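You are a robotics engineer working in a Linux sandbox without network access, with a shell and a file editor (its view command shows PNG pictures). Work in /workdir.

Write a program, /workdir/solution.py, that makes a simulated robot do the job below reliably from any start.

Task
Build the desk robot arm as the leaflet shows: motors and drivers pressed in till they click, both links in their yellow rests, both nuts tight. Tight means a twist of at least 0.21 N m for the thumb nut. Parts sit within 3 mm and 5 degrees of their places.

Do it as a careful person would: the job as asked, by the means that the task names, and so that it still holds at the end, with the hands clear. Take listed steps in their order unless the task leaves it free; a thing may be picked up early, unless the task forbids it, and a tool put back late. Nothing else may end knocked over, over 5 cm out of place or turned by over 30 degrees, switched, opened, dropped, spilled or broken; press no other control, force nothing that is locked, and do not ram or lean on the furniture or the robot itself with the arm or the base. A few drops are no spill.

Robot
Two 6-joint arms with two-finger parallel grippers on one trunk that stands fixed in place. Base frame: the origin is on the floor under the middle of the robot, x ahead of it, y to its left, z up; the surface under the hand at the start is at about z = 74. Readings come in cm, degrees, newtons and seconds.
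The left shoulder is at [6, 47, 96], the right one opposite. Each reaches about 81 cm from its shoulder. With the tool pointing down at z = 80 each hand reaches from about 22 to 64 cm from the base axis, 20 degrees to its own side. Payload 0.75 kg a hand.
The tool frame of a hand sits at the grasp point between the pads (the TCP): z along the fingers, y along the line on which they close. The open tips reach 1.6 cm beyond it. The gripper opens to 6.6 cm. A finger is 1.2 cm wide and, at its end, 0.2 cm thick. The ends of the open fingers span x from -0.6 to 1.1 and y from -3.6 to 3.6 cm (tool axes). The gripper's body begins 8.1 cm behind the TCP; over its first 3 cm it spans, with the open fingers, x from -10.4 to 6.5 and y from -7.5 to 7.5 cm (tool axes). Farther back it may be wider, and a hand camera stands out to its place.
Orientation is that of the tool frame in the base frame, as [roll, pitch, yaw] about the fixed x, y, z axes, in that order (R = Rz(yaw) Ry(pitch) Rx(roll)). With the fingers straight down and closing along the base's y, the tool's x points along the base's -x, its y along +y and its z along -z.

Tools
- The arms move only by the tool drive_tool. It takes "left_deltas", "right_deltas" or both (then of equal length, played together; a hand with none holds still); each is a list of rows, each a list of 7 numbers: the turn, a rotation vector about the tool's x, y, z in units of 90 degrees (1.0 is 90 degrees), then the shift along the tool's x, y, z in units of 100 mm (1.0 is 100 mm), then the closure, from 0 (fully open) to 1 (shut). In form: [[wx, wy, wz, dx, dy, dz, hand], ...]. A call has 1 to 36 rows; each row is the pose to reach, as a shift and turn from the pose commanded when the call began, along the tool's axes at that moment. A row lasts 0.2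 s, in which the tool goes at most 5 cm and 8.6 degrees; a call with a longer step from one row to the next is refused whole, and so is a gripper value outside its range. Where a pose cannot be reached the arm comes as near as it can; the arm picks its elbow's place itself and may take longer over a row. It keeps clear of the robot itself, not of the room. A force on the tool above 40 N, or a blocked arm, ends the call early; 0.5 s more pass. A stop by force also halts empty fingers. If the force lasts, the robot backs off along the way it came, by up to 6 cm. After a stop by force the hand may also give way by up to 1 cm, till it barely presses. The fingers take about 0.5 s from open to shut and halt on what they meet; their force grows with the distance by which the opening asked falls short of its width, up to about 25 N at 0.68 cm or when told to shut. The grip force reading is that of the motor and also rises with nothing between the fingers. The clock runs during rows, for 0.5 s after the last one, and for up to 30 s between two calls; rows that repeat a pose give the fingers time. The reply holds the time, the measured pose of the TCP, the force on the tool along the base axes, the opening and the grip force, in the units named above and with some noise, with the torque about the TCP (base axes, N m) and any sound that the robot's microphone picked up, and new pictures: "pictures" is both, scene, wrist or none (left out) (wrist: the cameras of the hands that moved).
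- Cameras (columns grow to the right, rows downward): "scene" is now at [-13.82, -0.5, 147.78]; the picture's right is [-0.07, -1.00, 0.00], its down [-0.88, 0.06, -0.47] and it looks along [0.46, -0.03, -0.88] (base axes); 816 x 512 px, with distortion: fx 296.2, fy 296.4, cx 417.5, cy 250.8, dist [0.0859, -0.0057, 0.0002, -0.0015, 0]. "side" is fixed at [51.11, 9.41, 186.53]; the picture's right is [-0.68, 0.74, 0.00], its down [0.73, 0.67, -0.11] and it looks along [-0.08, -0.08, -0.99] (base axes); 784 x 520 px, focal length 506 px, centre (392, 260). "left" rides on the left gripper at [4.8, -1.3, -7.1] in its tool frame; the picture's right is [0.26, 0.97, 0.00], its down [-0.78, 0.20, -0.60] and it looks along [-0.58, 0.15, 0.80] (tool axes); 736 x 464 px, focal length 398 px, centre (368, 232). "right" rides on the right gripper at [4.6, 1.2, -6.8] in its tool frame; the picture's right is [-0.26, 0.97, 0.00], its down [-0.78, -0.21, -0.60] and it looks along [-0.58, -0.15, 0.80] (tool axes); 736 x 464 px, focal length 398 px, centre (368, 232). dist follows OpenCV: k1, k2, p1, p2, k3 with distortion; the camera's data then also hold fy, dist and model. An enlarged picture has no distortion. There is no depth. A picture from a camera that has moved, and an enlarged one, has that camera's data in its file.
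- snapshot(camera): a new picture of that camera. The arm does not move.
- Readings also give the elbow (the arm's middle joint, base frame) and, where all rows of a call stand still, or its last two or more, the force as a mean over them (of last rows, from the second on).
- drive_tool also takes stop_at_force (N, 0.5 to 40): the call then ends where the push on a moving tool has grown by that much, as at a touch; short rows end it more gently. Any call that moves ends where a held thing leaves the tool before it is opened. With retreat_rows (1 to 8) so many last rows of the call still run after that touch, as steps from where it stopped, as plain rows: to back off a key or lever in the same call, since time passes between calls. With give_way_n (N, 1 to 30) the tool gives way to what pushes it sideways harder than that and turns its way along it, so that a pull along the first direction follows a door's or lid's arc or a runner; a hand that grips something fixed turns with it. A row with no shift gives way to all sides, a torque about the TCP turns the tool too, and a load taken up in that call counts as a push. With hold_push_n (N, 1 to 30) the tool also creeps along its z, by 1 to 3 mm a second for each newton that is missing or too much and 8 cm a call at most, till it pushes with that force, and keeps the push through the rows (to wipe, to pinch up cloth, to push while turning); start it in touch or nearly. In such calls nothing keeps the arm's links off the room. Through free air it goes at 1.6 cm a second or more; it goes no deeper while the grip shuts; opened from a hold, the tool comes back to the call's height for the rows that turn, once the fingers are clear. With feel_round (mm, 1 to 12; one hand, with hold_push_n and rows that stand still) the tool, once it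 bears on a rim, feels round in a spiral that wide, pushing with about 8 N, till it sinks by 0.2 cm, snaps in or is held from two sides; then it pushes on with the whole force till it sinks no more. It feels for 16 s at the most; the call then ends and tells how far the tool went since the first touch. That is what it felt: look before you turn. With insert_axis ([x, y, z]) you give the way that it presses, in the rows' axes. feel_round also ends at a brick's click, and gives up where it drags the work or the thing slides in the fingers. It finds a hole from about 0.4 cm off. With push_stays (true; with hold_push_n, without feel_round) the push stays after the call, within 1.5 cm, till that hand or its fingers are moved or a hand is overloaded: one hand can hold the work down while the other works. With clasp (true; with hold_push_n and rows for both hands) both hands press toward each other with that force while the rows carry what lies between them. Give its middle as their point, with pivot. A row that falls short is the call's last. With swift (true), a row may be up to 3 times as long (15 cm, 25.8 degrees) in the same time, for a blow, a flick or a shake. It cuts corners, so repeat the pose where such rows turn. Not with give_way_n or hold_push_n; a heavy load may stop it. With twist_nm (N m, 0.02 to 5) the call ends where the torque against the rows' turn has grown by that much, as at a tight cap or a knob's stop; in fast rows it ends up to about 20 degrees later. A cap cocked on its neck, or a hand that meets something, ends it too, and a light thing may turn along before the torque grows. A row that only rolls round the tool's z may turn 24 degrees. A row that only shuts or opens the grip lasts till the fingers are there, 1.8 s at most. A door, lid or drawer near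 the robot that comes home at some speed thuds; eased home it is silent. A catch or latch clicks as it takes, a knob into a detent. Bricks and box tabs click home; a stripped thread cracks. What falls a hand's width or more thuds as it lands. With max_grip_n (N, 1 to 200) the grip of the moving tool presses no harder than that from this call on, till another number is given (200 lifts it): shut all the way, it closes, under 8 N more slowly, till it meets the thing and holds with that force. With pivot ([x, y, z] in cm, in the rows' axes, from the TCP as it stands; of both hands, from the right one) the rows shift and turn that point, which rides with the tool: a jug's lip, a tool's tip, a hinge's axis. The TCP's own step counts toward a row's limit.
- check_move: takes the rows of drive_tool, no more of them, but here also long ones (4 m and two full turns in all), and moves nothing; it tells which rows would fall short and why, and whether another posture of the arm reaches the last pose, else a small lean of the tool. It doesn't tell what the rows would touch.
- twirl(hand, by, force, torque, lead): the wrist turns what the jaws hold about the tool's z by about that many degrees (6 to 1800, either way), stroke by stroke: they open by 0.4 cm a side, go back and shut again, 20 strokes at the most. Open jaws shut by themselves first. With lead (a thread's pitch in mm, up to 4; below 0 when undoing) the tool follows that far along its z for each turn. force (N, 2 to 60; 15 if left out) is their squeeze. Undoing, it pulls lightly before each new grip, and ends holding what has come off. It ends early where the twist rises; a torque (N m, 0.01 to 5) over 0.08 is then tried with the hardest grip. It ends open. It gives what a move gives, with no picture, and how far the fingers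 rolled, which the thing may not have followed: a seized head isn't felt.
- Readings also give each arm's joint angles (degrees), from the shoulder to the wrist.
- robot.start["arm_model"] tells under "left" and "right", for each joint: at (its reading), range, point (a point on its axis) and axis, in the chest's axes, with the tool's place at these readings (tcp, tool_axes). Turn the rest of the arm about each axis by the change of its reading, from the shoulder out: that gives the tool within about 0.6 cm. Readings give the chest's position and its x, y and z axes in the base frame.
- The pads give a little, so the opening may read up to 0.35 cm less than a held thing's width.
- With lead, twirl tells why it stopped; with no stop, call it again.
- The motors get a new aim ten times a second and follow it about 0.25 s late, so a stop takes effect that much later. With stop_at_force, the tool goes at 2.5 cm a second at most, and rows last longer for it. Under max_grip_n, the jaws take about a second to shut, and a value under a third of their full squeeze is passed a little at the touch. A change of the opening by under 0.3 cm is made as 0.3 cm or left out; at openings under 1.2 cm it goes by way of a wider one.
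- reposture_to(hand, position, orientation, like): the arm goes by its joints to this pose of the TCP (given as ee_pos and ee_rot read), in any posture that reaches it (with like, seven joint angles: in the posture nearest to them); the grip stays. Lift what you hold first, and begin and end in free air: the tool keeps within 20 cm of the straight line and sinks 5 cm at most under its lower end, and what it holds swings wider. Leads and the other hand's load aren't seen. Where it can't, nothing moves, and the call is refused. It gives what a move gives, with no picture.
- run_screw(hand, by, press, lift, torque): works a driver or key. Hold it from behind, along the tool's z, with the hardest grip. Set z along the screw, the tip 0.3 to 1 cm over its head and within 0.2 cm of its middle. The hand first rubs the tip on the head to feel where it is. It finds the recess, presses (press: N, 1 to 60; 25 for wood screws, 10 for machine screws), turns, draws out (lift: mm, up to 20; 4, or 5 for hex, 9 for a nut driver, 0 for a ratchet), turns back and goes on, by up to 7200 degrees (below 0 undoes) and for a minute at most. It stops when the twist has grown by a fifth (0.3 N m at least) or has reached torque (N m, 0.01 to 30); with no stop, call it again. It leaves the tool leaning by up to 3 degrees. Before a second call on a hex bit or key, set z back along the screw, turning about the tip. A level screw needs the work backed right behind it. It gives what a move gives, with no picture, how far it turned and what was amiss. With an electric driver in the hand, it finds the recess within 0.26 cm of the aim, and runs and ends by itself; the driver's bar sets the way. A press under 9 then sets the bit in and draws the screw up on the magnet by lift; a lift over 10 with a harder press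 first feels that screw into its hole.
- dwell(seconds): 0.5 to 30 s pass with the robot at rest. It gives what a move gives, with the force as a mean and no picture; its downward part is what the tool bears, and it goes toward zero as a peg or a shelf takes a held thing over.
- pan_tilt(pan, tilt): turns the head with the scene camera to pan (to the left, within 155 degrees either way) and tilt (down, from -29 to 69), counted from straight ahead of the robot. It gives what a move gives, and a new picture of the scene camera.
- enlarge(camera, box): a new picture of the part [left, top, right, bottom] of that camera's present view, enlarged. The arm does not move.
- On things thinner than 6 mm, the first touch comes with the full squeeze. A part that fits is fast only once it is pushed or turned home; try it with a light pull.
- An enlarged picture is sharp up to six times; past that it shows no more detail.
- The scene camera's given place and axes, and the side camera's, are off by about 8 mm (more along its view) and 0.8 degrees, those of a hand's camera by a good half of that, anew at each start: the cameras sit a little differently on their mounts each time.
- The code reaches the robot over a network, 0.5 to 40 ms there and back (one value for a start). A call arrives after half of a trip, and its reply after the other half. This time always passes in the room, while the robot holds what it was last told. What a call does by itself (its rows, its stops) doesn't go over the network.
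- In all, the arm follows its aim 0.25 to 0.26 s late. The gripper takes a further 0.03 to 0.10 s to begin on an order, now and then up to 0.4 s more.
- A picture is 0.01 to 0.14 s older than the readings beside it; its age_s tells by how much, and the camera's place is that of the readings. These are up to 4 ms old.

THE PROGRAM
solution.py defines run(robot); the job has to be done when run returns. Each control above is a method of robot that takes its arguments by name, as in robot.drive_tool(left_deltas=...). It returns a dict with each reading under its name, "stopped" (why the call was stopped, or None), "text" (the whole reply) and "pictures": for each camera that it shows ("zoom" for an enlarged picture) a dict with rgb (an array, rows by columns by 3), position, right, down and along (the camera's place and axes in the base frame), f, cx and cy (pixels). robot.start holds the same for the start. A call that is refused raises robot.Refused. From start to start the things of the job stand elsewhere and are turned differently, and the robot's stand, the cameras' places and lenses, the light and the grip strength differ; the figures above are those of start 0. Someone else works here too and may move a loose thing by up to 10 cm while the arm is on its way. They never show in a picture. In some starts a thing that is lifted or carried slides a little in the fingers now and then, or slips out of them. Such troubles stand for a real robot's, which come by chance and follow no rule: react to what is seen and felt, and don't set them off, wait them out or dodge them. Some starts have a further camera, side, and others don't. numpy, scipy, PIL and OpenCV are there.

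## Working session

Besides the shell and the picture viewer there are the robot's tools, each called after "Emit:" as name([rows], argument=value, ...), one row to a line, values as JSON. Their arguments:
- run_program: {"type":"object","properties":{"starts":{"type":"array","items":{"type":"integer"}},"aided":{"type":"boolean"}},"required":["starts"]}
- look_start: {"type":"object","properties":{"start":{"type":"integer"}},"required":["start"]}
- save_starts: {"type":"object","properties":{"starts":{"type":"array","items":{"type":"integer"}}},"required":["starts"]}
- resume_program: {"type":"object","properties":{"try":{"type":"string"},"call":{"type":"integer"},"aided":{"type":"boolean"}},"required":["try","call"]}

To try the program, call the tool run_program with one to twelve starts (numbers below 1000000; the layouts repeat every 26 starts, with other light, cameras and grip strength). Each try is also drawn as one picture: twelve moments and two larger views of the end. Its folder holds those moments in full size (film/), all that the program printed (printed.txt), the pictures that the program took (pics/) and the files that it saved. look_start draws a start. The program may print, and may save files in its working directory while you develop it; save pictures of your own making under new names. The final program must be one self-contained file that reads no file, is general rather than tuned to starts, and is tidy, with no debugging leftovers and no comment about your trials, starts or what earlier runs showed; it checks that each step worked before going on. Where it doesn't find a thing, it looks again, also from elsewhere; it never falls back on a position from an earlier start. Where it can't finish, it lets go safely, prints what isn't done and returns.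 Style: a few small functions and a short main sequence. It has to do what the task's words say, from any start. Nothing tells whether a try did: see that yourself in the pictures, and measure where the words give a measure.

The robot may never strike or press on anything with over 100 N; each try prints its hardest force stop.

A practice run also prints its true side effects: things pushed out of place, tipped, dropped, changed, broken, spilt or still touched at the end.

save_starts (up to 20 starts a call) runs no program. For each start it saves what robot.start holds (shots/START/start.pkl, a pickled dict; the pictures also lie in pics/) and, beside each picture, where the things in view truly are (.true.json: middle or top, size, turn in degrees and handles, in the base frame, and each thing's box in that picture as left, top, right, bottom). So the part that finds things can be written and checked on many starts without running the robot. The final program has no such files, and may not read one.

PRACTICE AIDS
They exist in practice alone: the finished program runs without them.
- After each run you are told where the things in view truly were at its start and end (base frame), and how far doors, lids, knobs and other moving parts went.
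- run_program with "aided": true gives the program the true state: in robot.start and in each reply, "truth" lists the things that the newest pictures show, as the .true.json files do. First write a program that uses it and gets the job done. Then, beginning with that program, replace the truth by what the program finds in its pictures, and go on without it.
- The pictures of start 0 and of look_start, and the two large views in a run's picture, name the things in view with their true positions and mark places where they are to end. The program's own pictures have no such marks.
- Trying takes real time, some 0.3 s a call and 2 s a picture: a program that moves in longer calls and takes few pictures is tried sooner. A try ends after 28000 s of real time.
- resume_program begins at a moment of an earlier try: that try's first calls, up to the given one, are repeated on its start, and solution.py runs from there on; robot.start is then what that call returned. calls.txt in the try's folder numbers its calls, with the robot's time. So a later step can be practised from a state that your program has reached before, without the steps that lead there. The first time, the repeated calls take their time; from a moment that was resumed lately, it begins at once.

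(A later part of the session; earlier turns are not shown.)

```bash
cd /workdir; cat src/d_arm.py src/e_calib.py src/f_find.py
```

```text
# ---------------------------------------------------------------- the arms

class Mishap(Exception):
    """Something went wrong that a new look and another try may mend."""


class Arm:
    """One arm. Its poses are true ones: the readings, corrected by the offsets that calibrate() finds."""

    PLAY = np.array([0.15, 1.1, 0.35, 0.12, 0.2, 0.13])  # degrees by which friction holds each joint back
    STIFFNESS = np.array([165, 175, 420, 65, 105, 17])  # N m per radian

    def __init__(self, robot, side):
        self.robot, self.side = robot, side
        model = robot.start["arm_model"][side]
        shoulder, elbow, wrist, tcp = np.array([*(model["point"][i] for i in (1, 3, 5)), model["tcp"]])
        self.shoulder = shoulder + np.round(robot.start["chest position"], 1)
        self.upper, self.fore, self.hand = np.linalg.norm([elbow - shoulder, wrist - elbow, tcp - wrist], axis=1)
        bend = np.degrees(np.arccos((elbow - shoulder)[2] / self.upper)) - model["at"][1]
        self.limits = np.array(model["range"])[[0, 1, 3, 4, 5, 6]] + np.array([[0, bend, -bend, 0, 0, 0]]).T
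        self.offsets, self.slack, self.lead = np.zeros((3, 6))
        self.closure, self.load, self.clicked = 0.0, None, False
        self.read(robot.start)
        self.mount = self.given_mount = inv(self.tool) @ camera_pose(robot.start["pictures"][side])

    def forward(self, q):
        plane = turn(UP, q[0])
        fore = plane @ turn(Y, q[1] + q[2])
        axes = fore @ turn(UP, q[3]) @ turn(Y, q[4]) @ turn(UP, q[5])
        upper = plane @ turn(Y, q[1])[:, 2]
        return pose(self.shoulder + self.upper * upper + self.fore * fore[:, 2] + self.hand * axes[:, 2], axes=axes)

    def inverse(self, T):
        x, y, z = T[:3, 3] - self.hand * T[:3, 2] - self.shoulder
        cosine = (x * x + y * y + z * z - self.upper ** 2 - self.fore ** 2) / (2 * self.upper * self.fore)
        waist, elbow = np.arctan2(y, x), np.arccos(np.clip(cosine, -1, 1))
        lift = np.arctan2(np.hypot(x, y), z) - np.arctan2(self.fore * np.sin(elbow), self.upper + self.fore * np.cos(elbow))
        R = (turn(UP, waist / RAD) @ turn(Y, (lift + elbow) / RAD)).T @ T[:3, :3]
        return np.degrees([waist, lift, elbow, np.arctan2(R[1, 2], R[0, 2]), np.arccos(R[2, 2]), np.arctan2(R[2, 1], -R[2, 0])])

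    def leeway(self, T):
        """By how many degrees the joints stay clear of their ends and of a stretched elbow or wrist."""
        q = self.inverse(T) - self.offsets
        return min(*(self.limits[:, 1] - 3 - abs(q)), q[2] - 14, q[2] + self.offsets[2] - 14, q[4] - 12, 120 - abs(q[3]))

    def within_reach(self, T):
        wrist = T[:3, 3] - self.hand * T[:3, 2] - self.shoulder
        excess = np.linalg.norm(wrist) - 0.995 * (self.upper + self.fore)
        return pose(-unit(wrist * [1, 1, 0]) * 1.1 * max(excess, 0)) @ T

    def read(self, reply):
        self.reply = reply
        axes = Rotation.from_euler("xyz", reply[self.side + "_ee_rot"], degrees=True).as_matrix()
        self.joints = self.inverse(pose(reply[self.side + "_ee_pos"], axes=axes))
        self.opening = reply[self.side + "_opening"]
        self.clicked |= any(line.startswith("heard") and ("snap" in line or "click" in line) for line in reply["text"].splitlines())

    @property
    def tool(self):
        return self.forward(self.joints + self.offsets)

    def rows(self, path):
        """The rows for these poses. Each joint is led by the lag that its friction gives it."""
        aims, before = [self.forward(self.joints + self.lead)], self.joints + self.lead - self.slack
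        for T in path:
            q = self.inverse(T) - self.offsets
            self.slack = np.clip(self.slack + (q - before) * self.PLAY / 0.04, -self.PLAY, self.PLAY)
            aims += self.line(aims[-1], self.forward(q + self.slack), 4.1)
            before = q
        return [self.row(aim) for aim in aims[1:]], before + self.slack

    def row(self, aim):
        step = untwist(inv(self.forward(self.joints + self.lead)) @ aim)
        return [*map(float, step[3:] / (90 * RAD)), *map(float, step[:3] / 10), self.closure]

    def drive(self, rows, aim, touching=False, **options):
        """Run the rows and note how far the command now leads the joints; in touch, that is what presses."""
        was = self.joints, self.lead, self.slack  # DBG
        before = self.joints
        self.read(self.robot.drive_tool(**{self.side + "_deltas": rows}, pictures="none", **options))
        DRIVES.append((LOG["calls"], self.side, len(rows), touching, *was, aim, self.joints, self.reply[self.side + "_wrist_force"], bool(self.load)))  # DBG
        self.lead = aim - self.joints
        if self.reply["stopped"]:
            self.slack, self.lead = np.zeros((2, 6))
        elif not touching:
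            sliding = self.slack / self.PLAY * (self.joints - before) > 0.2
            self.slack = self.lead = np.where(sliding, self.slack, np.clip(self.lead, -self.PLAY, self.PLAY))
        if self.load and self.opening < self.load.grip.width - 0.7:
            raise Mishap(f"the {self.load.kind.name} slipped out of the fingers")
        if self.reply["stopped"] and not touching:
            raise Mishap(self.reply["stopped"])

    def line(self, a, b, pace):
        shift, spin = b[:3, 3] - a[:3, 3], Rotation.from_matrix(a[:3, :3].T @ b[:3, :3]).as_rotvec(degrees=True)
        n = int(max(np.linalg.norm(shift) / pace, np.linalg.norm(spin) / (2 * pace))) + 1
        return [pose(a[:3, 3] + shift * i / n, axes=a[:3, :3] @ turn(spin, i / n)) for i in range(1, n + 1)]

    def sweep(self, a, b, pace):
        """Poses from a to b along which the wrist goes straight and the hand turns as its joints allow."""
        p, q = self.inverse(a), self.inverse(b)
        wrists = [T[:3, 3] - self.hand * T[:3, 2] for T in (a, b)]
        leans = [Rotation.from_matrix((turn(UP, j[0]) @ DOWN).T @ T[:3, :3] @ turn(UP, -j[5])).as_rotvec() for T, j in ((a, p), (b, q))]
        for n in range(1, 200):
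            path = []
            for k in np.arange(n + 1) / n:
                wrist = wrists[0] + k * (wrists[1] - wrists[0])
                waist = np.degrees(np.arctan2(*(wrist - self.shoulder)[1::-1]))
                axes = turn(UP, waist) @ DOWN @ turn(leans[0] + k * (leans[1] - leans[0]), 1 / RAD) @ turn(UP, p[5] + k * (q[5] - p[5]))
                path.append(pose(wrist + self.hand * axes[:, 2], axes=axes))
            if all(len(self.line(u, v, pace)) == 1 for u, v in zip(path, path[1:])):
                return path[1:]

    def follow(self, path, **options):
        for first in range(0, len(path), 18):
            self.drive(*self.rows(path[first:first + 18]), **options)

    def move(self, goal, pace=2.0, **options):
        self.follow(self.line(self.forward(self.joints + self.lead - self.slack + self.offsets), goal, pace), **options)

    def miss(self, goal):
        error = untwist(inv(self.tool) @ goal)
        return np.linalg.norm(error[:3]) + 4 * np.linalg.norm(error[3:])

    def settle(self, goal, within=0.15):
        for _ in range(5):
            if self.miss(goal) < within:
                break
            self.move(goal, 0.7)

    def levers(self, point):
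        """For a degree of each joint: how far a point that rides with the tool goes, and how far the tool turns."""
        about = pose(point)
        moved = [inv(about) @ self.forward(self.joints + self.offsets + step) @ inv(self.tool) @ about for step in np.eye(6) * 0.01]
        return np.array([untwist(T) for T in moved]) * 100 / [1, 1, 1, RAD, RAD, RAD]

    def lead_through(self, leads, rest=0):
        aims = [self.forward(self.joints + lead) for lead in (self.lead, *leads)]
        rows = [self.row(T) for a, b in zip(aims, aims[1:]) for T in self.line(a, b, 1.5)]
        self.drive(rows + rows[-1:] * rest, self.joints + leads[-1], touching=True)

    def nudge(self, point, shift, spin):
        """Shift a point a little and spin the tool about the vertical. Waist and elbow, which stick most, keep still."""
        step, before = np.zeros(6), self.joints
        step[[1, 3, 4, 5]] = np.linalg.solve(self.levers(point)[np.ix_([1, 3, 4, 5], [0, 1, 2, 5])].T, [*shift, spin])
        self.slack = self.PLAY * np.sign(step) * (abs(step) > 0.05)
        self.lead_through([step + self.slack])
        self.lead = np.where(np.sign(step) * (self.joints - before) > 0.06, self.slack, self.lead)

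    def press(self, force, sway=0.0, spin=0.0):
        """Lead each joint just so far that the fingertips bear straight down with this force, swaying and spinning to and fro first."""
        levers, phases = self.levers(apply(self.tool, (0, 0, 1.6))), np.arange(24 * (sway > 0), -1, -1) * np.pi / 4
        forces = np.c_[sway * np.cos(phases) * (phases > 0), sway * np.sin(phases), np.full(len(phases), -force)]
        leads = forces @ levers[:, :3].T / (100 * RAD ** 2 * self.STIFFNESS)
        self.slack = np.zeros(6)
        self.lead_through(leads + np.outer(spin * np.sin(phases * 2 / 3), np.linalg.inv(levers)[5]), 1)

    def grip(self, opening, **options):
        self.closure = float(np.clip(1 - opening / 6.6, 0, 1))
        self.drive([[0, 0, 0, 0, 0, 0, self.closure]] * 2, self.joints + self.lead, touching=True, **options)

    def look(self):
        """A new view of the hand's camera, with the fingers masked."""
        aim = self.joints + self.lead
        self.read(self.robot.dwell(seconds=0.5))
        picture = self.robot.snapshot(camera=self.side)["pictures"][self.side]
        self.joints = self.inverse(camera_pose(picture) @ inv(self.given_mount))
        self.lead = aim - self.joints
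        view = View(picture, self.tool @ self.mount)
        view.cover(fingers(self.opening), self.tool)
        return view

    def find_mount(self, picture):
        """Correct the camera's place on the hand by where the fingers show."""
        shape, spread = fingers(self.opening), (0.5, 0.5, 0.5, 0.25, 0.25, 0.25)
        dark = View(picture, np.eye(4))
        dark.rgb, dark.smooth = np.clip(dark.rgb, 40, 110), np.clip(dark.smooth, 40, 110)
        given = inv(self.mount)
        T = max((slide(dark, shape, pose(unit(given[:3, 3]) * d) @ given, 90, 3, 3) for d in np.arange(-2.1, 2.2, 0.3)),
                key=lambda found: found[0])[1]
        T = refine([dark], shape, T, spread, given, (8, 6, 4)).pose
        fit = refine([View(picture, np.eye(4))], shape, T, spread, given, (3, 2, 2))
        self.mount = inv(fit.pose)
        return fit
def upright(place, yaw=0.0, lean=0.0):
    """A tool pose whose camera looks toward yaw, with the fingers leaning that way from straight down."""
    return pose(place, axes=turn(UP, yaw) @ turn(Y, -lean) @ DOWN)


def bearing_to(arm, place):
    return np.degrees(np.arctan2(place[1] - arm.shoulder[1], place[0] - arm.shoulder[0]))


def fit_arms(arms, sightings, base):
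    """Find the joint offsets and camera mounts with which all sightings show one base lying on the table."""
    mounts = [arm.mount for arm in arms]

    def placed(x):
        return pose((*x[:2], TABLE), x[2])

    def misses(x):
        errors = [(x[:3] - [*base[:2, 3], yaw_of(base)]) / 10]
        for arm, mount, own in zip(arms, mounts, x[3:].reshape(-1, 12)):
            errors += [own[:6] / 3, own[6:9] / 0.03, own[9:] / 0.004]
            for _, joints, fit in (s for s in sightings if s[0] is arm):
                seen = inv(arm.forward(joints + own[:6]) @ mount @ twist(own[6:])) @ placed(x)
                doubt = 0.25 * np.linalg.inv(fit.information) + np.diag([0.03] * 3 + [0.0015] * 3) ** 2
                errors.append(np.linalg.solve(np.linalg.cholesky(doubt), untwist(inv(fit.pose) @ seen)))
        return np.concatenate(errors)

    guess = np.r_[base[:2, 3], yaw_of(base), np.concatenate([np.r_[arm.offsets, np.zeros(6)] for arm in arms])]
    result = least_squares(misses, guess, loss="soft_l1", f_scale=2, x_scale="jac")
    for arm, own in zip(arms, result.x[3:].reshape(-1, 12)):
        arm.offsets = own[:6]
    return placed(result.x), result.x[3:].reshape(-1, 12)[:, 6:], result.fun


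def sight_base(view, shape, guess):
    starts = [slide(view, shape, pose(UP * lift) @ guess @ pose(yaw=yaw), 72, 2.5, 3)
              for yaw in (-8, -4, 0, 4, 8) for lift in (-1, 1)]
    starts.sort(key=lambda found: -found[0])
    fits = [refine([view], shape, T, (3, 3, 3, 6, 6, 6), reaches=(14, 10, 8, 6, 4, 3, 2, 2)) for _, T in starts[:4]]
    return max(fits, key=lambda fit: fit.share)


def calibrate(arms, base, park):
    shape, sightings = base_shape(), []
    for arm in arms:
        toward = bearing_to(arm, base[:3, 3])
        for roll, height, lean in ((0, 17, 0), (-55, 15, 0), (55, 15, 0), (0, 15, 22), (30, 24, -12), (-30, 24, 10)):
            goal = upright((0, 0, 0), toward + roll, lean)
            ray = (goal @ arm.mount)[:3, 2]
            eye = base[:3, 3] + ray * (height + 7) / ray[2]
            goal[:3, 3] = eye - (goal @ arm.mount)[:3, 3]
            for _ in range(25):
                goal[:2, 3] += unit(arm.shoulder[:2] - goal[:2, 3]) * (arm.leeway(goal) < 6)
            arm.follow(arm.sweep(arm.tool, goal, 3.2))
            view = arm.look()
            fit = sight_base(view, shape, base)
            if fit.share > 0.55 and fit.count > 150:
                sightings.append((arm, arm.joints, fit._replace(pose=inv(view.camera) @ fit.pose)))
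                base, tweaks, errors = fit_arms(arms, sightings, base)
        park(arm)
    for arm, tweak in zip(arms, tweaks):
        arm.mount = arm.mount @ twist(tweak)
    return base
# ---------------------------------------------------------------- finding things on the table

def overview(robot):
    """The whole table as one sharp view, put together from enlarged pieces of the head camera's picture."""
    whole = robot.pan_tilt(pan=0, tilt=49)["pictures"]["scene"]
    rgb, focal, centre = np.zeros((900, 2100, 3), np.uint8), 1150, np.array([1050, 420])
    half = whole["f"] * np.array([0.35, 0.22])
    for aim in ((-0.5, -0.13), (0.5, -0.13), (0, -0.13), (-0.6, 0.17), (0.6, 0.17), (0, 0.17)):
        middle = np.clip(whole["f"] * np.array(aim) + (whole["cx"], whole["cy"]), half, whole["rgb"].shape[1::-1] - half)
        piece = robot.enlarge(camera="scene", box=[*map(int, middle - half), *map(int, middle + half)])["pictures"]["zoom"]
        scale = focal / piece["f"]
        shift = centre - scale * np.array([piece["cx"], piece["cy"]]) + (scale - 1) / 2
        cv2.warpAffine(piece["rgb"], np.c_[scale * np.eye(2), shift], (2100, 900), rgb, cv2.INTER_CUBIC, cv2.BORDER_TRANSPARENT)
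    return View({"rgb": rgb, "f": focal, "cx": centre[0], "cy": centre[1]}, camera_pose(piece))


def read_table(view):
    """The view's colours relative to the bare table's, and the outline of the table in the view."""
    small = cv2.resize(view.rgb, None, fx=0.1, fy=0.1, interpolation=cv2.INTER_AREA)
    v, u = np.mgrid[-1:1:small.shape[0] * 1j, -1:1:small.shape[1] * 1j]
    terms = np.dstack([u ** i * v ** j for i in range(3) for j in range(3 - i)])
    middle = (abs(u) < 0.45) & (abs(v - 0.15) < 0.3)
    plain = np.median(small[middle], axis=0)
    for _ in range(8):
        labels = cv2.connectedComponents((abs(small / plain - 1).max(2) < 0.1).astype(np.uint8), connectivity=4)[1]
        bare = labels == 1 + np.bincount(labels[middle], minlength=2)[1:].argmax()
        plain = np.maximum(terms @ np.linalg.lstsq(terms[bare], small[bare], rcond=None)[0], 40).astype(np.float32)
    colours = cv2.cvtColor(view.smooth / cv2.resize(plain, view.mask.shape[::-1]), cv2.COLOR_RGB2HSV)
    colours[..., 0] = (colours[..., 0] + 30) % 360 - 30
    return colours, cv2.convexHull(np.argwhere(bare)[:, ::-1] * 10 + 5)[:, 0]


def on_table(view, pixels):
    rays = np.c_[(pixels - view.centre) / view.focal, np.ones(len(pixels))] @ view.camera[:3, :3].T
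    return view.camera[:3, 3] + rays * (TABLE - view.camera[2, 3]) / rays[:, 2:]


def scatter(corners, n, evenness):
    return np.random.default_rng(0).dirichlet(np.full(len(corners), evenness), n) @ corners


def likely_places(view, shade, kind):
    """Poses on the table in which the thing would fill a patch of its colour, with their scores."""
    body = max(kind.shape.lumps, key=lambda lump: np.ptp(lump[:, :2], axis=0).sum())
    middle, extent = body.mean(0) * [1, 1, 0], np.ptp(body[:, :2], axis=0)
    inside, rim, step = scatter(body - middle, 60, 2 / len(body)), Shape(), 0.3 + extent.max() / 50
    rim.loop(rect(*(extent + 4 * step), 0), 2 * step)
    spots = np.mgrid[18:86:step, -72:72:step, TABLE:TABLE + 1].reshape(3, -1).T
    spots = spots[sample(cv2.blur(shade, (21, 21)), view.project(spots + body[:, 2].mean() * UP))[:, 0] > 0.12]
    places = []
    for yaw in np.arange(-kind.period / 2, kind.period / 2, min(kind.period / 3, 15, 100 / extent.max())) if len(spots) else ():
        T = pose(yaw=yaw)
        front = rim.edges[apply(T, rim.edges[:, 3:6])[:, 1] < 0.3, :3]
        filled, spilt = (sample(shade, view.project(spots[:, None] + apply(T, p))).mean((1, 2)) for p in (inside, front))
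        match = filled - 0.6 * spilt
        for _ in range(3):
            best = spots[match.argmax()]
            places.append((match.max(), pose(best) @ T @ pose(-middle)))
            match = match * (np.linalg.norm(spots - best, axis=1) > 0.7 * extent.max())
    return sorted(places, key=lambda place: -place[0])[:24]


def search(view, colours, outline, kind, hints=()):
    """The pose of the likeliest thing of this kind on the uncovered part of the table, or None."""
    shade = np.any([cv2.inRange(colours, *span) for span in kind.colours], axis=0) & (view.mask == 0)
    places = likely_places(view, cv2.blur(shade * cv2.fillConvexPoly(np.zeros(shade.shape, np.float32), outline, 1), (5, 5)), kind)
    places = [(match, *slide(view, kind.shape, T, 14)) for match, T in places + [(0.9, T) for T in hints] if match > 0.3]
    fits = [(match, refine([view], kind.shape, T, (1, 1, 0.1, 0.3, 0.3, 8), pose((*T[:2, 3], TABLE), yaw_of(T)), (8, 5, 3, 2, 2)))
            for match, _, T in sorted(places, key=lambda place: -place[0] - 2 * place[1])[:8]]
    fits = [(match / 2 + fit.share, fit.pose) for match, fit in fits if match > 0.45 and fit.share > 0.55]
    return max(fits, key=lambda found: found[0], default=(0, None))[1]
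```

```bash
cd /workdir; cat src/g_plan.py src/h_bench.py src/i_hands.py
```

```text
# ---------------------------------------------------------------- planning

class Terrain:
    """The heights of all that stands on the table, widened by four margins."""

    MARGINS = (0.2, 0.4, 0.8, 2.4)

    def __init__(self, shape):
        heights = np.full((500, 800), TABLE, np.float32)
        for lump in sorted(shape.lumps, key=lambda lump: lump[:, 2].max()):
            cv2.fillConvexPoly(heights, cv2.convexHull(self.cells(lump)[:, ::-1].copy()), float(lump[:, 2].max()))
        discs = [cv2.getStructuringElement(cv2.MORPH_ELLIPSE, (round(10 * margin) + 1,) * 2) for margin in self.MARGINS]
        self.maps = np.array([cv2.dilate(heights, disc) + 0.6 * margin for disc, margin in zip(discs, self.MARGINS)])

    def cells(self, points):
        return np.clip(5 * points[:, :2] + (0.5, 400.5), 0, (499, 799)).astype(np.int32)

    def gaps(self, points, margins=3):
        row, column = self.cells(points).T
        return points[:, 2] - self.maps[np.minimum(margins, 3), row, column]


def outposts(shape, n=90):
    """Points on the corners, edges and faces of a shape."""
    return np.vstack([np.r_[lump, scatter(lump, n, 1.2 / len(lump))] for lump in shape.lumps])


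def hand_points(opening):
    """Points on the hand, and for each the number of the margin that it has to keep."""
    points = np.r_[outposts(fingers(opening)), outposts(hand_body())]
    return points, np.digitize(-points[:, 2], (1.0, 5.9))


def forearm_points(arm, T):
    q = arm.inverse(T)
    wrist, back = T[:3, 3] - arm.hand * T[:3, 2], -(turn(UP, q[0]) @ turn(Y, q[1] + q[2]))[:, 2]
    return wrist + np.arange(0, 24, 1.5)[:, None] * back - 3.5 * UP


def grasp_of(grip, lean):
    """The tool's pose in the frame of the thing that it holds."""
    return grip.frame @ upright(UP * 0.5 * abs(np.sin(lean * RAD)), 0, lean) @ pose((-0.3, 0, -1.62))


BACK = pose((0, 0, -5))
Hold = namedtuple("Hold", "cost arm grip lean pose")


def holds(terrain, arm, kind, T, spare, rise=1.5, spin=0):
    """All ways in which the arm can hold the thing at T, open by spare, back away, and raise or spin it."""
    for grip in kind.grips:
        points, margins = hand_points(grip.width + spare)
        for lean, yaw in product(kind.leans, np.arange(0, 360, kind.period)):
            alike, grasp = T @ pose(yaw=yaw), grasp_of(grip, lean)
            tool = alike @ grasp
            if arm.leeway(tool) < 0:
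                continue
            near = [tool, tool @ pose((0, 0, -2))] + [alike @ pose(yaw=turned) @ grasp for turned in (-spin, spin) if spin]
            leeway = min(map(arm.leeway, near + [tool @ BACK, pose(UP * rise) @ tool]))
            if leeway < 0 or terrain.gaps(forearm_points(arm, tool)).min() < 0:
                continue
            if all(terrain.gaps(apply(P, points), margins).min() > 0 for P in near):
                crowding = np.clip(-terrain.gaps(apply(tool, points), margins + 1), 0, 1).sum()
                askew = abs(wrap(yaw_of(alike @ grip.frame) - bearing_to(arm, T[:3, 3])))
                yield Hold(abs(lean) / 4 + max(8 - leeway, 0) + min(crowding / 2, 12) + askew / 40, arm, grip, lean, alike)


def cheapest(options):
    """The best of these holds for each arm, grip and lean."""
    ranked = sorted(options, key=lambda hold: -hold.cost)
    return {(hold.arm.side, id(hold.grip), hold.lean): hold for hold in ranked}


def pair(takes, gives):
    """The cost of the best way to take a thing and give it up in one and the same hold, and these two holds."""
    return min(((takes[key].cost + gives[key].cost, takes[key], gives[key]) for key in takes.keys() & gives.keys()),
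               key=lambda found: found[0], default=(np.inf, None, None))


def travel(arm, terrain, goal):
    """Go to the goal over all that lies between, no higher than needed."""
    points = hand_points(arm.opening)[0]
    if arm.load:
        points = np.r_[points, apply(arm.load.pose, outposts(arm.load.kind.shape))]
    path = [arm.tool] + arm.sweep(arm.tool, goal, 2.2 if arm.load else 3.0)
    needs = np.array([-terrain.gaps(np.r_[apply(T, points), forearm_points(arm, T)]).min() for T in path])
    apart = np.maximum(abs(np.arange(len(path))[:, None] - np.arange(len(path))) - 1, 0)
    lifts = np.maximum((needs - 1.2 * apart).max(1), 0)
    path = [arm.within_reach(pose(UP * lift) @ T) for T, lift in zip(path, lifts)]
    if lifts[0] > 0.1:
        arm.move(path[0])
    arm.follow(path[1:])
    if lifts[-1] > 0.1:
        arm.move(goal, 1.2)
# ---------------------------------------------------------------- what the robot knows

Thing = namedtuple("Thing", "kind pose")
Load = namedtuple("Load", "kind grip pose")
SEARCH_ORDER = (UPPER_LINK, FOREARM, BUSH, CUP, NUT, DRIVER, SMALL_GEAR, LARGE_GEAR, TALL_MOTOR, SHORT_MOTOR, BEARING)


class Bench:
    """The arms, the base with the parts built onto it (in its own frame), and the other things on the table."""

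    def __init__(self, robot):
        self.robot = robot
        self.arms = [Arm(robot, side) for side in ("left", "right")]
        self.base = self.eye = self.table = None
        self.built, self.loose, self.fixed = {}, [], []

    def seat(self, name):
        step = STEPS[name]
        return self.base @ self.built.get(step.parent, np.eye(4)) @ step.seat

    def assembly(self):
        shape = Shape().join(BASE.shape, np.eye(4))
        for name, T in self.built.items():
            shape.join(STEPS[name].kind.shape, T)
        return shape

    def terrain(self, loose=True):
        shape = Shape().join(slab(18.5, 130, 9.5), pose((9.25, 0, TABLE)))
        if self.base is not None:
            shape.join(self.assembly(), self.base, edges=False)
        for kind, T in self.fixed + [thing for thing in self.loose if loose or thing.kind is ROD]:
            shape.join(kind.shape, T, edges=False)
        return Terrain(shape)

    def park(self, *arms):
        for arm in arms:
            side = np.sign(arm.shoulder[1])
            goal = upright((30, 52 * side, 104), 12 * side)
            if arm.miss(goal) > 5:
                travel(arm, self.terrain(), goal)

    def clear_for(self, arm):
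        self.park(*(other for other in self.arms if other is not arm))

    def survey(self, trusted=False):
        """Find everything with the head camera. Where the base's pose is trusted, it corrects that camera's."""
        self.park(*self.arms)
        view = overview(self.robot)
        view.camera = view.camera if self.eye is None else self.eye
        colours, outline = read_table(view)
        whole = BASE._replace(shape=self.assembly())
        base = search(view, colours, outline, whole, [] if self.base is None else [self.base])
        if base is None:
            raise Mishap("the base is not to be seen")
        if trusted:
            seen = refine([view], whole.shape, base, (3, 3, 1, 0.8, 0.8, 3), reaches=(3, 2, 2)).pose
            view.camera = self.eye = self.base @ inv(seen) @ view.camera
        else:
            self.base = pose((*base[:2, 3], TABLE), yaw_of(base))
        view.cover(whole.shape, self.base, 3)
        self.table = on_table(view, outline)[:, :2].astype(np.float32)
        wanted = [step.kind for name, step in STEPS.items() if name not in self.built]
        self.loose, self.fixed = [], []
        for kind in (LEAFLET, BLOCK, *(kind for kind in SEARCH_ORDER for other in wanted if other is kind)):
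            T = search(view, colours, outline, kind)
            if T is not None:
                (self.loose if kind.grips else self.fixed).append(Thing(kind, T))
                view.cover(kind.shape, T, 3)
            if T is not None and kind is BLOCK and "rod" not in self.built:
                self.loose.append(Thing(ROD, T @ pose(0.4 * UP)))
                view.cover(ROD.shape, self.loose[-1].pose, 3)
        note("survey", self.base[:2, 3], yaw_of(self.base), [k.name for k in SEARCH_ORDER + (ROD,) if sum(t.kind is k for t in self.loose) < sum(w is k for w in wanted)], len(self.fixed))  # DBG

    def sight(self, view, parent="base"):
        """Correct the pose of the base, and of the part that bears the next seat, from a hand's view."""
        shape = self.assembly()
        fit = refine([view], shape, slide(view, shape, self.base, 24)[1], (0.5, 0.5, 0.15, 0.3, 0.3, 2), level(self.base), (5, 3, 2, 2))
        note("  base", fit.share, fit.count, untwist(inv(self.base) @ fit.pose)[:3])  # DBG
        if fit.share < 0.4:
            raise Mishap("the base is not where it was")
        self.base = fit.pose
        if parent != "base":
            self.sight_part(view, parent, (0.05, 0.05, 0.03, 0.3, 0.3, 0.5), (3, 2, 2))

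    def sight_part(self, view, name, spread, reaches):
        """Correct the pose of a part that is built on, as far as the others leave it in view."""
        T, kind = self.built.pop(name), STEPS[name].kind
        shape = Shape().join(self.assembly(), inv(T), edges=False).join(kind.shape, np.eye(4))
        fit = refine([view], shape, self.base @ T, spread, reaches=reaches)
        self.built[name] = inv(self.base) @ fit.pose
        note("  part", name, fit.share, fit.count, untwist(inv(T) @ self.built[name]) * [1, 1, 1, 57, 57, 57])  # DBG
        return fit


def level(T, height=TABLE):
    return pose((*T[:2, 3], height), yaw_of(T))
# ---------------------------------------------------------------- taking and setting down

def take(bench, thing, hold):
    """Look at the thing on the way in, grip it and lift it clear."""
    arm, kind, grasp, T = hold.arm, thing.kind, grasp_of(hold.grip, hold.lean), hold.pose
    note("take", kind.name, arm.side, hold.lean, T[:2, 3])  # DBG
    bench.clear_for(arm)
    arm.grip(hold.grip.width + 2.2)
    travel(arm, bench.terrain(), T @ grasp @ BACK)
    for reach, onward in ((40, pose((0, 0, -2))), (16, np.eye(4))):
        view = arm.look()
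        fit = refine([view], kind.shape, slide(view, kind.shape, T, reach)[1], (1, 1, 0.1, 0.4, 0.4, 8), level(T, hold.pose[2, 3]))
        note("  seen", fit.share, fit.count, untwist(inv(T) @ fit.pose) * [1, 1, 1, 57, 57, 57]); keep(view, kind.shape, fit.pose)  # DBG
        if fit.share < 0.45:
            raise Mishap(f"the {kind.name} is not where it was")
        T = level(fit.pose, fit.pose[2, 3])
        arm.move(T @ grasp @ onward, 1.0)
    arm.settle(T @ grasp)
    arm.grip(0)
    if abs(arm.opening - hold.grip.width + 0.1) > 0.35:
        raise Mishap(f"the fingers did not close on the {kind.name} as they should")
    held = inv(arm.tool) @ T
    arm.load = Load(kind, hold.grip, pose(-Y * (held @ hold.grip.frame)[1, 3]) @ held)
    bench.loose = [other for other in bench.loose if other is not thing]
    arm.move(pose(UP * clearing(kind)) @ arm.tool, 0.8)


def clearing(kind):
    """How far a thing has to rise to be free of what it stands in."""
    return 3.6 if kind is ROD else 1.2


def sight_load(arm):
    """Find how the held thing sits in the fingers. The view comes back with that thing covered."""
    kind, grip, held = arm.load
    view, shape = arm.look(), Shape().join(kind.shape, inv(grip.frame))
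    guess = arm.tool @ held @ grip.frame
    starts = [slide(view, shape, guess @ pose(axes=turn(Y, tilt)), 30)[1] for tilt in (0, -6, 6, -13, 13, -21, 21, -30, 30)]
    fit = max((refine([view], shape, T, (0.3, 0.03, 0.2, 0.7, 10, 2), guess, (6, 4, 3, 2, 2)) for T in [guess] + starts),
              key=lambda fit: fit.share * np.sqrt(fit.count) * (1 - np.linalg.norm(untwist(inv(guess) @ fit.pose)) / 4))
    note("  load", fit.share, fit.count, untwist(inv(guess) @ fit.pose) * [1, 1, 1, 57, 57, 57]); keep(view, shape, fit.pose)  # DBG
    if fit.share > 0.4:
        arm.load = Load(kind, grip, inv(arm.tool) @ fit.pose @ inv(grip.frame))
    view.cover(kind.shape, arm.tool @ arm.load.pose)
    return view


def let_go(arm):
    """Ease off, open the fingers and back away. Gives the pose in which the thing was left."""
    arm.press(0)
    load, arm.load = arm.load, None
    T = arm.tool @ load.pose
    arm.grip(load.grip.width + 1.0)
    arm.move(arm.tool @ pose((0, 0, -2)), 0.7)
    arm.move(arm.tool @ pose((0, 0, -3)))
    return T


def set_down(bench, arm, T):
    kind = arm.load.kind
    travel(arm, bench.terrain(), pose(UP * (clearing(kind) + 0.3)) @ T @ inv(arm.load.pose))
    sight_load(arm)
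    arm.move(pose(-0.15 * UP) @ T @ inv(arm.load.pose), 0.5, touching=True)
    bench.loose.append(Thing(kind, level(let_go(arm), T[2, 3])))


def crowds(points, shape, T, gap):
    """Whether one of the points comes within gap of the shape."""
    local = apply(inv(T), points)
    return any(((local @ faces[:, :3].T + faces[:, 3]).max(1) < gap).any() for faces in shape.faces)


def free_poses(bench, terrain, kind, spot, swept):
    """The poses, about this spot, in which the thing would lie on the table well away from all else."""
    points = outposts(kind.shape, 30)
    middle = (points.min(0) + points.max(0)) / 2 * [1, 1, 0]
    for yaw in np.arange(0, kind.period, 30):
        T = pose(spot, yaw) @ pose(-middle)
        around = apply(T, points + unit((points - middle) * [1, 1, 0])) * [1, 1, 0] + (TABLE + 1.5) * UP
        inside = min(cv2.pointPolygonTest(bench.table, tuple(map(float, p[:2])), True) for p in around[::4])
        if inside > 2 and terrain.gaps(around).min() > 0 and not crowds(swept, kind.shape, T, 3):
            yield T


def plan_shift(bench, thing, takes, onward=None, swept=np.zeros((0, 3))):
    """The cost and the two holds for moving the thing to a free spot: off the swept points, and handy for an onward hold."""
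    terrain, best, tried = bench.terrain(), (np.inf, None, None), 0
    takers, givers = ({hold.arm for hold in options.values()} for options in (takes, onward or takes))

    def remoteness(spot):
        return sum(max(min(np.linalg.norm((spot - arm.shoulder)[:2]) for arm in arms) - 52, 0) for arms in (takers, givers)) \
            + 0.1 * np.linalg.norm(spot - thing.pose[:3, 3])

    for spot in sorted(np.mgrid[27:63:3, -57:58:3, TABLE:TABLE + 1].reshape(3, -1).T, key=remoteness) if takes else ():
        for T in free_poses(bench, terrain, thing.kind, spot, swept):
            there = cheapest(hold for arm in takers | givers for hold in holds(terrain, arm, thing.kind, T, 2.2))
            cost, first, second = pair(takes, there)
            cost += pair(there, onward or there)[0] + 0.05 * np.linalg.norm(spot - thing.pose[:3, 3])
            best = min(best, (cost, first, second), key=lambda found: found[0])
            tried += min(30 / thing.kind.period, 1)
        if tried > (12 if best[1] else 80):
            break
    return best


def ways_to_take(bench, thing):
    terrain = bench.terrain()
    return cheapest(hold for arm in bench.arms for hold in holds(terrain, arm, thing.kind, thing.pose, 2.2, clearing(thing.kind)))


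def carry(bench, thing, hold, deliver):
    """Take the thing and deliver it. If that fails with the thing still in hand, it goes back where it was."""
    arm = hold.arm
    try:
        take(bench, thing, hold)
        deliver()
    except Mishap:
        if arm.load and arm.opening > arm.load.grip.width - 0.7:
            set_down(bench, arm, hold.pose)
        raise


def shift(bench, thing, first, second):
    note("shift to", second.pose[:2, 3])  # DBG
    carry(bench, thing, first, lambda: set_down(bench, first.arm, second.pose))


# ---------------------------------------------------------------- drawing the base within reach

def drag_hold(bench, terrain, arm, handle, path):
    """The hold on a handle of the base that gets farthest along the path: how far, the grip, and the tool's pose on the base."""
    options = []
    for hold in holds(terrain, arm, handle[0], bench.base @ handle[1], 2.0):
        grasp = inv(bench.base) @ hold.pose @ grasp_of(hold.grip, hold.lean)
        reach = next((i for i, T in enumerate(path) if arm.leeway(T @ grasp) < 0), len(path))
        options.append((hold.cost + 2 * hold.grip.width - reach, reach, arm, hold.grip, grasp))
    return min(options, key=lambda option: option[0], default=(0, 0))[1:]


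def plan_drag(bench, goal):
    """The base's path and the holds for it: one for each arm, or at first one alone on the end that is out of reach."""
    terrain, path = bench.terrain(loose=False), bench.arms[0].line(bench.base, goal, 0.5)
    handles = sorted(HANDLES, key=lambda handle: -(bench.base @ handle[1])[1, 3])
    team = [drag_hold(bench, terrain, arm, handle, path) for arm, handle in zip(bench.arms, handles)]
    weak = int(team[1][0] < team[0][0])
    if team[weak][0] < min(4, len(path)):
        path = path[:16]
        team = [drag_hold(bench, terrain, bench.arms[1 - weak], handles[weak], path)]
    if team[0][0] == 0:
        raise Mishap("the base is out of reach")
    return path[:min(member[0] for member in team)], [member[1:] for member in team]


def swept_points(bench, path, team):
    points = np.vstack([np.mgrid[-15:15.1:1.5, -7:7.1:1.4, 1:2].reshape(3, -1).T]
                       + [apply(grasp @ back, hand_points(6)[0][::2]) for _, _, grasp in team for back in (np.eye(4), BACK)])
    return np.vstack([apply(T, points) for T in [bench.base, *path[::-3]]])


def drag(bench, path, team):
    for arm, grip, grasp in team:
        arm.grip(grip.width + 2.0)
        travel(arm, bench.terrain(), bench.base @ grasp @ BACK)
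        bench.sight(arm.look())
        arm.move(bench.base @ grasp, 1.2)
        arm.settle(bench.base @ grasp)
        arm.grip(0)
    arms = [member[0] for member in team]
    for first in range(0, len(path), 16):
        plans = [arm.rows([pose(-0.2 * UP) @ T @ grasp for T in path[first:first + 16]]) for arm, _, grasp in team]
        n = max(len(rows) for rows, _ in plans)
        deltas = {arm.side + "_deltas": rows + rows[-1:] * (n - len(rows)) for arm, (rows, _) in zip(arms, plans)}
        reply = bench.robot.drive_tool(**deltas, pictures="none")
        for arm, (_, aim) in zip(arms, plans):
            arm.read(reply)
            arm.slack, arm.lead = np.zeros((2, 6)) if reply["stopped"] else (arm.slack, aim - arm.joints)
        note("  drag", [(reply[a.side + "_wrist_force"], a.opening) for a in arms], reply["stopped"])  # DBG
        if reply["stopped"]:
            break
    arm, _, grasp = max(team, key=lambda member: member[0].opening - member[1].width)
    bench.base = level(arm.tool @ inv(grasp))
    for arm in arms:
        arm.press(0)
    for arm, grip, _ in team:
        arm.grip(grip.width + 2.0)
        arm.move(arm.tool @ BACK, 1.2)


def draw_near(bench):
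    """Clear the way and draw the base to where both arms can work on it from above."""
    for _ in range(20):
        goal = pose((max(37.5, bench.table[:, 0].min() + 9), 0, TABLE), 90 * np.sign(yaw_of(bench.base)))
        if np.linalg.norm(bench.base[:2, 3] - goal[:2, 3]) < 2.2 and abs(yaw_of(inv(goal) @ bench.base)) < 8:
            return
        path, team = plan_drag(bench, goal)
        swept = swept_points(bench, bench.arms[0].line(bench.base, goal, 0.5), team)
        in_way = [thing for thing in bench.loose if thing.kind is not ROD and crowds(swept, thing.kind.shape, thing.pose, 1.5)]
        for thing in in_way:
            cost, first, second = plan_shift(bench, thing, ways_to_take(bench, thing), swept=swept)
            if first:
                shift(bench, thing, first, second)
                break
        else:
            note("drag", len(path), [(a.side, g.width) for a, g, _ in team], len(in_way))  # DBG
            bench.park(*bench.arms)
            drag(bench, path, team)
            bench.survey()
    raise Mishap("the base does not come near")
```

```bash
cd /workdir; cat src/j_build.py exp/common.py exp/main.py dev/build.py; ls dev runs
```

```text
# ---------------------------------------------------------------- building

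def offset(arm, T):
    """Where the held part is, counted from T."""
    return (arm.tool @ arm.load.pose)[:3, 3] - T[:3, 3]


def steer(arm, T, height):
    held = arm.tool @ arm.load.pose
    arm.nudge(held[:3, 3], height * UP - offset(arm, T), wrap(yaw_of(T) - yaw_of(held)))
    note("    steer", height, offset(arm, T), wrap(yaw_of(T) - yaw_of(arm.tool @ arm.load.pose)), arm.reply[arm.side + "_wrist_force"])  # DBG


def land(arm, T, entry):
    """Steer the held part softly down past the height of its seat's entry. Whether it has gone in."""
    aim = offset(arm, T)[2]
    for _ in range(14):
        aside, height = np.linalg.norm(offset(arm, T)[:2]), offset(arm, T)[2]
        if height < entry - 0.25 or height > aim + 0.55:
            break
        aim = aim - 0.2 if aside < 0.06 or aim < entry + 0.1 else max(aim - 0.15, entry + 0.2)
        steer(arm, T, aim)
    return offset(arm, T)[2] < entry - 0.25 and np.linalg.norm(offset(arm, T)[:2]) < 0.35


def thread(arm, T, spin):
    """Slide the held part down to T, jiggling it where it catches. Whether it got there."""
    aim, jiggles = offset(arm, T)[2], 0
    for _ in range(30):
        height = offset(arm, T)[2]
        if height < 0.25:
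            return True
        if height > aim + 0.5:
            if jiggles == 3:
                break
            arm.press(10, 4, spin)
            arm.press(0)
            note("    jiggled", offset(arm, T), wrap(yaw_of(T) - yaw_of(arm.tool @ arm.load.pose)))  # DBG
            aim = offset(arm, T)[2]
            jiggles = jiggles + 1 if aim < height - 0.1 else 3
        aim = aim - 0.45
        arm.move(pose(UP * aim) @ T @ inv(arm.load.pose), 0.4, touching=True)
        note("    low", aim, offset(arm, T), arm.reply[arm.side + "_wrist_force"])  # DBG
    return False


def press_home(arm, T, clicks):
    for force in (14, 22, 29, 35) if clicks else (12, 20):
        if clicks and arm.clicked:
            break
        arm.press(force)
        note("    pressed", force, (arm.tool @ arm.load.pose)[:3, 3] - T[:3, 3], arm.reply[arm.side + "_wrist_force"], heard(arm))  # DBG
    arm.press(0)
    note("    eased", (arm.tool @ arm.load.pose)[:3, 3] - T[:3, 3], arm.reply[arm.side + "_wrist_force"], heard(arm))  # DBG
    return arm.clicked if clicks else offset(arm, T)[2] < 0.22


def insert(bench, name, hold):
    """Bring the held part over its seat, line it up by sight and put it in."""
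    arm, step = hold.arm, STEPS[name]
    alike = inv(bench.seat(name)) @ hold.pose
    hover = pose(UP * (step.entry + 1.3))
    travel(arm, bench.terrain(), hover @ hold.pose @ inv(arm.load.pose))
    for turned in (0, 15, -15, 30) * 2 if step.kind is LARGE_GEAR else (0,) * 5:
        bench.sight(sight_load(arm), step.parent)
        T, arm.clicked = bench.seat(name) @ alike @ pose(yaw=turned), False
        arm.move(pose(UP * (step.entry + 1.0)) @ T @ inv(arm.load.pose), 0.7)
        arm.move(pose(UP * (step.entry + 0.6)) @ T @ inv(arm.load.pose), 0.7)
        if step.kind is NUT:
            land(arm, T, step.entry)
            land(arm, T, 0)
            return screw(bench, name, arm)
        if land(arm, T, step.entry) and (step.entry < 1 or thread(arm, T, 4)):
            probe(bench, arm, name)  # DBG
            if press_home(arm, T, step.kind.name.endswith(("motor", "driver"))):
                let_go(arm)
                view = arm.look()
                bench.built[name] = inv(bench.base) @ T
                bench.sight(view)
                fit = bench.sight_part(view, name, (0.1, 0.1, 0.2, 1.5, 1.5, 3), (8, 6, 4, 3, 2, 2))
                keep(view, step.kind.shape, fit.pose)  # DBG
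                return
        probe(bench, arm, name)  # DBG
        arm.press(0)
        arm.move(hover @ T @ inv(arm.load.pose), 0.7)
    raise Mishap(f"the {name} does not go in")


def screw(bench, name, arm):
    arm.press(0)
    load, arm.load = arm.load, None
    for _ in range(3):
        arm.read(bench.robot.twirl(hand=arm.side, by=1800, force=15, torque=0.3, lead=2))
        note("    twirl", (arm.tool @ load.pose)[:3, 3] - bench.seat(name)[:3, 3], heard(arm))  # DBG
        if arm.reply["stopped"]:
            break
    arm.slack, arm.lead = np.zeros((2, 6))
    arm.load = load
    let_go(arm)
    bench.built[name] = inv(bench.base) @ bench.seat(name)
    view = arm.look()
    bench.sight(view)
    fit = bench.sight_part(view, name, (0.1, 0.1, 0.5, 1.5, 1.5, 3), (12, 8, 6, 4, 3, 2, 2))
    keep(view, NUT.shape, fit.pose)  # DBG


def build_on(bench, name):
    """Fetch a part for this step, by way of a handier spot if need be, and put it in its seat."""
    step = STEPS[name]
    for _ in range(4):
        terrain, kind = bench.terrain(), step.kind._replace(leans=(0,)) if step.kind is NUT else step.kind
        gives = cheapest(hold for arm in bench.arms for hold in
                         holds(terrain, arm, kind, bench.seat(name), 1.0, step.entry + 1.3, 30 * (step.kind is LARGE_GEAR)))
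        gives = {key: hold._replace(cost=hold.cost + max(abs(hold.lean) - 16, 0)) for key, hold in gives.items() if hold.grip.frame[0, 3] < 2}
        things = [(thing, ways_to_take(bench, thing)) for thing in bench.loose if thing.kind is step.kind]
        if not things or not gives:
            raise Mishap(f"no way to the seat of the {name}" if things else f"the {name} is not to be seen")
        thing, (cost, first, second) = min(((thing, pair(takes, gives)) for thing, takes in things), key=lambda plan: plan[1][0])
        if cost > 22 and kind is not ROD:
            other, detour = min(((thing, plan_shift(bench, thing, takes, gives)) for thing, takes in things), key=lambda plan: plan[1][0])
            if detour[0] < cost:
                shift(bench, other, *detour[1:])
                continue
        if first:
            return carry(bench, thing, first, lambda: insert(bench, name, second))
    raise Mishap(f"no way to fetch the {name}")


def get_ready(bench):
    for arm in bench.arms:
        arm.find_mount(bench.robot.start["pictures"][arm.side])
    bench.survey()
    bench.base = calibrate(bench.arms, bench.base, bench.park)
    bench.survey(trusted=True)


def persist(bench, work, *arguments):
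    """Do the work; after a mishap, free the hands, look at everything anew and try again."""
    for _ in range(2):
        try:
            return work(bench, *arguments)
        except Mishap as mishap:
            print("Trying again:", mishap)
            free_hands(bench)
            bench.survey()
    raise Mishap("too many tries")


def free_hands(bench):
    for arm in bench.arms:
        arm.load = None
        if arm.closure == 1:
            arm.grip(arm.opening + 1.5)
            arm.move(arm.tool @ BACK, 1.2)


def run(robot):
    bench = Bench(robot)
    try:
        get_ready(bench)
        persist(bench, draw_near)
        for name in STEPS:
            persist(bench, build_on, name)
    except (Mishap, robot.Refused) as trouble:
        print("Stopped:", trouble, "- not done:", ", ".join(name for name in STEPS if name not in bench.built))
        free_hands(bench)
    bench.park(*bench.arms)
import pickle, time, signal, os
def watchdog(seconds):
    def ring_(*a): raise SystemExit('WATCHDOG')
    signal.signal(signal.SIGALRM, ring_); signal.alarm(seconds)
watchdog(3000)
np.set_printoptions(precision=2, suppress=True, linewidth=200)
DRIVES = []
LOG = dict(calls=0, t=0, n=0)
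def note(*a):
    with open('log.txt', 'a') as f:
        print('%d %.0f' % (LOG['calls'], LOG['t']), *('%.2f' % v if isinstance(v, float) else v for v in a), file=f)
def heard(arm):
    return '|'.join(l for l in arm.reply['text'].split('\n') if l.strip() and not l.startswith(('left_', 'right_', 't:', 'chest', 'head ', 'truth', 'stops so', 'stopped in')) and 'joints allow' not in l)[:400]
def keep(view, shape, T):
    LOG['n'] += 1
    I = cv2.resize(np.clip(view.rgb, 0, 255).astype(np.uint8), None, fx=1.5, fy=1.5, interpolation=cv2.INTER_CUBIC)
    for p in view.outline(shape, T)[1]: cv2.circle(I, (int(p[0] * 1.5), int(p[1] * 1.5)), 1, (0, 255, 255), -1)
    cv2.imwrite('v%04d.jpg' % LOG['calls'], I[::-1, ::-1, ::-1])
class Spy:
    def __init__(s, robot): s.r = robot; s.start = robot.start; s.Refused = robot.Refused
    def __getattr__(s, name):
        def call(**k):
            out = getattr(s.r, name)(**k); LOG['calls'] += 1; LOG['t'] = out.get('t', LOG['t'])
            if out.get('stopped'): note('   STOP', name, out['stopped'].split(';')[0][:200])
            for l in out.get('text', '').split('\n'):
                if l.startswith('heard') or 'out of reach' in l: note('   !!', l[:200])
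            return out
        return call
KINDS = {k.name: k for k in SEARCH_ORDER + (ROD, BLOCK, LEAFLET)}
def save_state(bench, tag):
    r = bench.robot.dwell(seconds=0.5)
    S = dict(calls=LOG['calls'], base=bench.base, eye=bench.eye, table=bench.table, built=bench.built,
             loose=[(k.name, T) for k, T in bench.loose], fixed=[(k.name, T) for k, T in bench.fixed],
             arms=[{k: v for k, v in vars(a).items() if k not in ('robot', 'reply')} for a in bench.arms])
    pickle.dump(S, open('state_%s.pkl' % tag.replace(' ', '_'), 'wb')); note('=====', tag, 'cpu', time.process_time())
def load_state(robot, path):
    S = pickle.load(open(path, 'rb')); bench = Bench.__new__(Bench); LOG['calls'] = S['calls']
    bench.robot = robot; bench.arms = []
    for k in ('base', 'eye', 'table', 'built'): setattr(bench, k, S[k])
    for k in ('loose', 'fixed'): setattr(bench, k, [Thing(KINDS[n], T) for n, T in S[k]])
    for d in S['arms']:
        a = Arm.__new__(Arm); a.clicked = False; vars(a).update(d); a.robot = robot; a.read(robot.start); bench.arms.append(a)
    return bench
def probe(bench, arm, name):
    old = arm.load, bench.base, dict(bench.built); k = offset(arm, bench.seat(name))
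    try: bench.sight(sight_load(arm), STEPS[name].parent)
    except Mishap: pass
    note('  PROBE', name, arm.side, 'kin', k, 'seen', offset(arm, bench.seat(name)), 'tilt', lean_of(arm.tool @ arm.load.pose))
    arm.load, bench.base, bench.built = old
LAST = '@LAST@'
RESUME = '@RESUME@'
def run(robot):
    robot = Spy(robot)
    try:
        if RESUME:
            bench = load_state(robot, RESUME)
        else:
            bench = Bench(robot); get_ready(bench); save_state(bench, 'ready')
        if not bench.built: persist(bench, draw_near)
        for name in STEPS:
            if name in bench.built: continue
            save_state(bench, name)
            persist(bench, build_on, name)
            if name == LAST: break
    except (Mishap, robot.Refused) as trouble:
        print("Stopped:", trouble, "- done:", len(bench.built)); note('Stopped', trouble)
        free_hands(bench)
    pickle.dump(DRIVES, open('drives.pkl', 'wb'))
    bench.park(*bench.arms)
    print('built', len(bench.built), 'cpu %.0f' % time.process_time())
"""build.py            final program;  build.py EXP [LAST] [RESUME pickle]  experiment"""
import sys,glob,re
parts=[open(f).read().strip('\n') for f in sorted(glob.glob('/workdir/src/*.py'))]
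text='\n\n\n'.join(parts)+'\n'
if len(sys.argv)>1:
    text=text.replace('\ndef run(robot)','\ndef run_final(robot)').replace('print("Trying again:", mishap)','print("again:", mishap); note("AGAIN", mishap)')
    text+='\n\n'.join(open(f'/workdir/exp/{n}.py').read() for n in ('common',sys.argv[1]))
    a=sys.argv[2:]+['','']; text=text.replace('@LAST@',a[0]).replace('@RESUME@',a[1])
else:
    text=''.join(l for l in text.splitlines(True) if '# DBG' not in l)
open('/workdir/solution.py','w').write(text)
dev:
base_views.pkl
build.py
drv.py
fitparts.py
grid.py
id_base.py
id_finger.py
ident.py
kin.py
layouts.py
lib.py
lib0.py
mont.py
parts_src.txt
rm.py
t_drag.py
t_find.py
t_plan.py
t_take.py

runs:
003_start0
004_start0
005_start0
006_start0
007_start0
008_start0
009_start10
009_start6
010_start10
011_start30
011_start35
011_start4
011_start9
012_start0
012_start10
013_start10
014_start0
014_start10
015_start0
015_start10
016_start10
016_start25
016_start6
016_start7
017_start0
017_start1
017_start13
017_start9
018_start105
018_start106
018_start107
018_start113
018_start114
018_start116
018_start117
018_start120
018_start121
018_start126
019_start0
019_start1
019_start10
019_start7
020_start10
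021_start0
021_start1
021_start10
021_start7
022_start10
```

```bash
cd /workdir; ls runs/022_start10 runs/022_start10/film runs/022_start10/pics | head -80; tail -30 runs/022_start10/calls.txt | cut -c1-400; cat runs/022_start10/printed.txt | tail
```

```text
runs/022_start10:
calls.txt
drives.pkl
film
film.png
log.txt
pics
printed.txt
solution.py
state_shoulder_large_gear.pkl
state_shoulder_nut.pkl
state_shoulder_small_gear.pkl
v0458.jpg
v0461.jpg
v0470.jpg
v0484.jpg
v0493.jpg
v0498.jpg
v0501.jpg
v0510.jpg
v0530.jpg
v0534.jpg
v0557.jpg
v0561.jpg
v0583.jpg
v0587.jpg
v0610.jpg
v0619.jpg
v0624.jpg
v0627.jpg
v0635.jpg

runs/022_start10/film:
00_0s.png
01_43s.png
02_85s.png
03_106s.png
04_151s.png
05_219s.png
06_302s.png
07_419s.png
08_591s.png
09_690s.png
10_856s.png
11_1016s.png

runs/022_start10/pics:
504_left.json
504_left.png
507_left.json
507_left.png
517_left.json
517_left.png
531_left.json
531_left.png
540_left.json
540_left.png
545_left.json
545_left.png
548_left.json
548_left.png
558_left.json
558_left.png
578_left.json
578_left.png
583_left.json
583_left.png
606_left.json
606_left.png
610_left.json
610_left.png
633_left.json
633_left.png
637_left.json
637_left.png
661_left.json
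661_left.png
670_left.json
670_left.png
675_left.json
645 781.9 s drive_tool
646 782.7 s drive_tool
647 783.4 s drive_tool
648 784.1 s drive_tool
649 784.8 s drive_tool
650 785.5 s drive_tool
651 786.3 s drive_tool
652 787.0 s drive_tool
653 787.7 s drive_tool
654 788.4 s drive_tool
655 789.2 s drive_tool
656 789.9 s drive_tool
657 790.6 s drive_tool
658 791.3 s drive_tool
659 792.0 s drive_tool
660 792.8 s drive_tool
661 793.7 s drive_tool
662 855.5 s twirl
663 933.6 s twirl
664 1000.8 s twirl
665 1001.9 s drive_tool
666 1002.8 s drive_tool
667 1004.0 s drive_tool
668 1004.9 s drive_tool
669 1005.9 s dwell
670 1005.9 s snapshot
671 1007.2 s drive_tool
672 1008.4 s drive_tool
673 1012.6 s drive_tool
674 1015.7 s drive_tool
again: the base is not where it was
Stopped: stopped in row 2 (left hand): the arm was blocked; the commanded pose is now the measured one - done: 9
built 9 cpu 6
```

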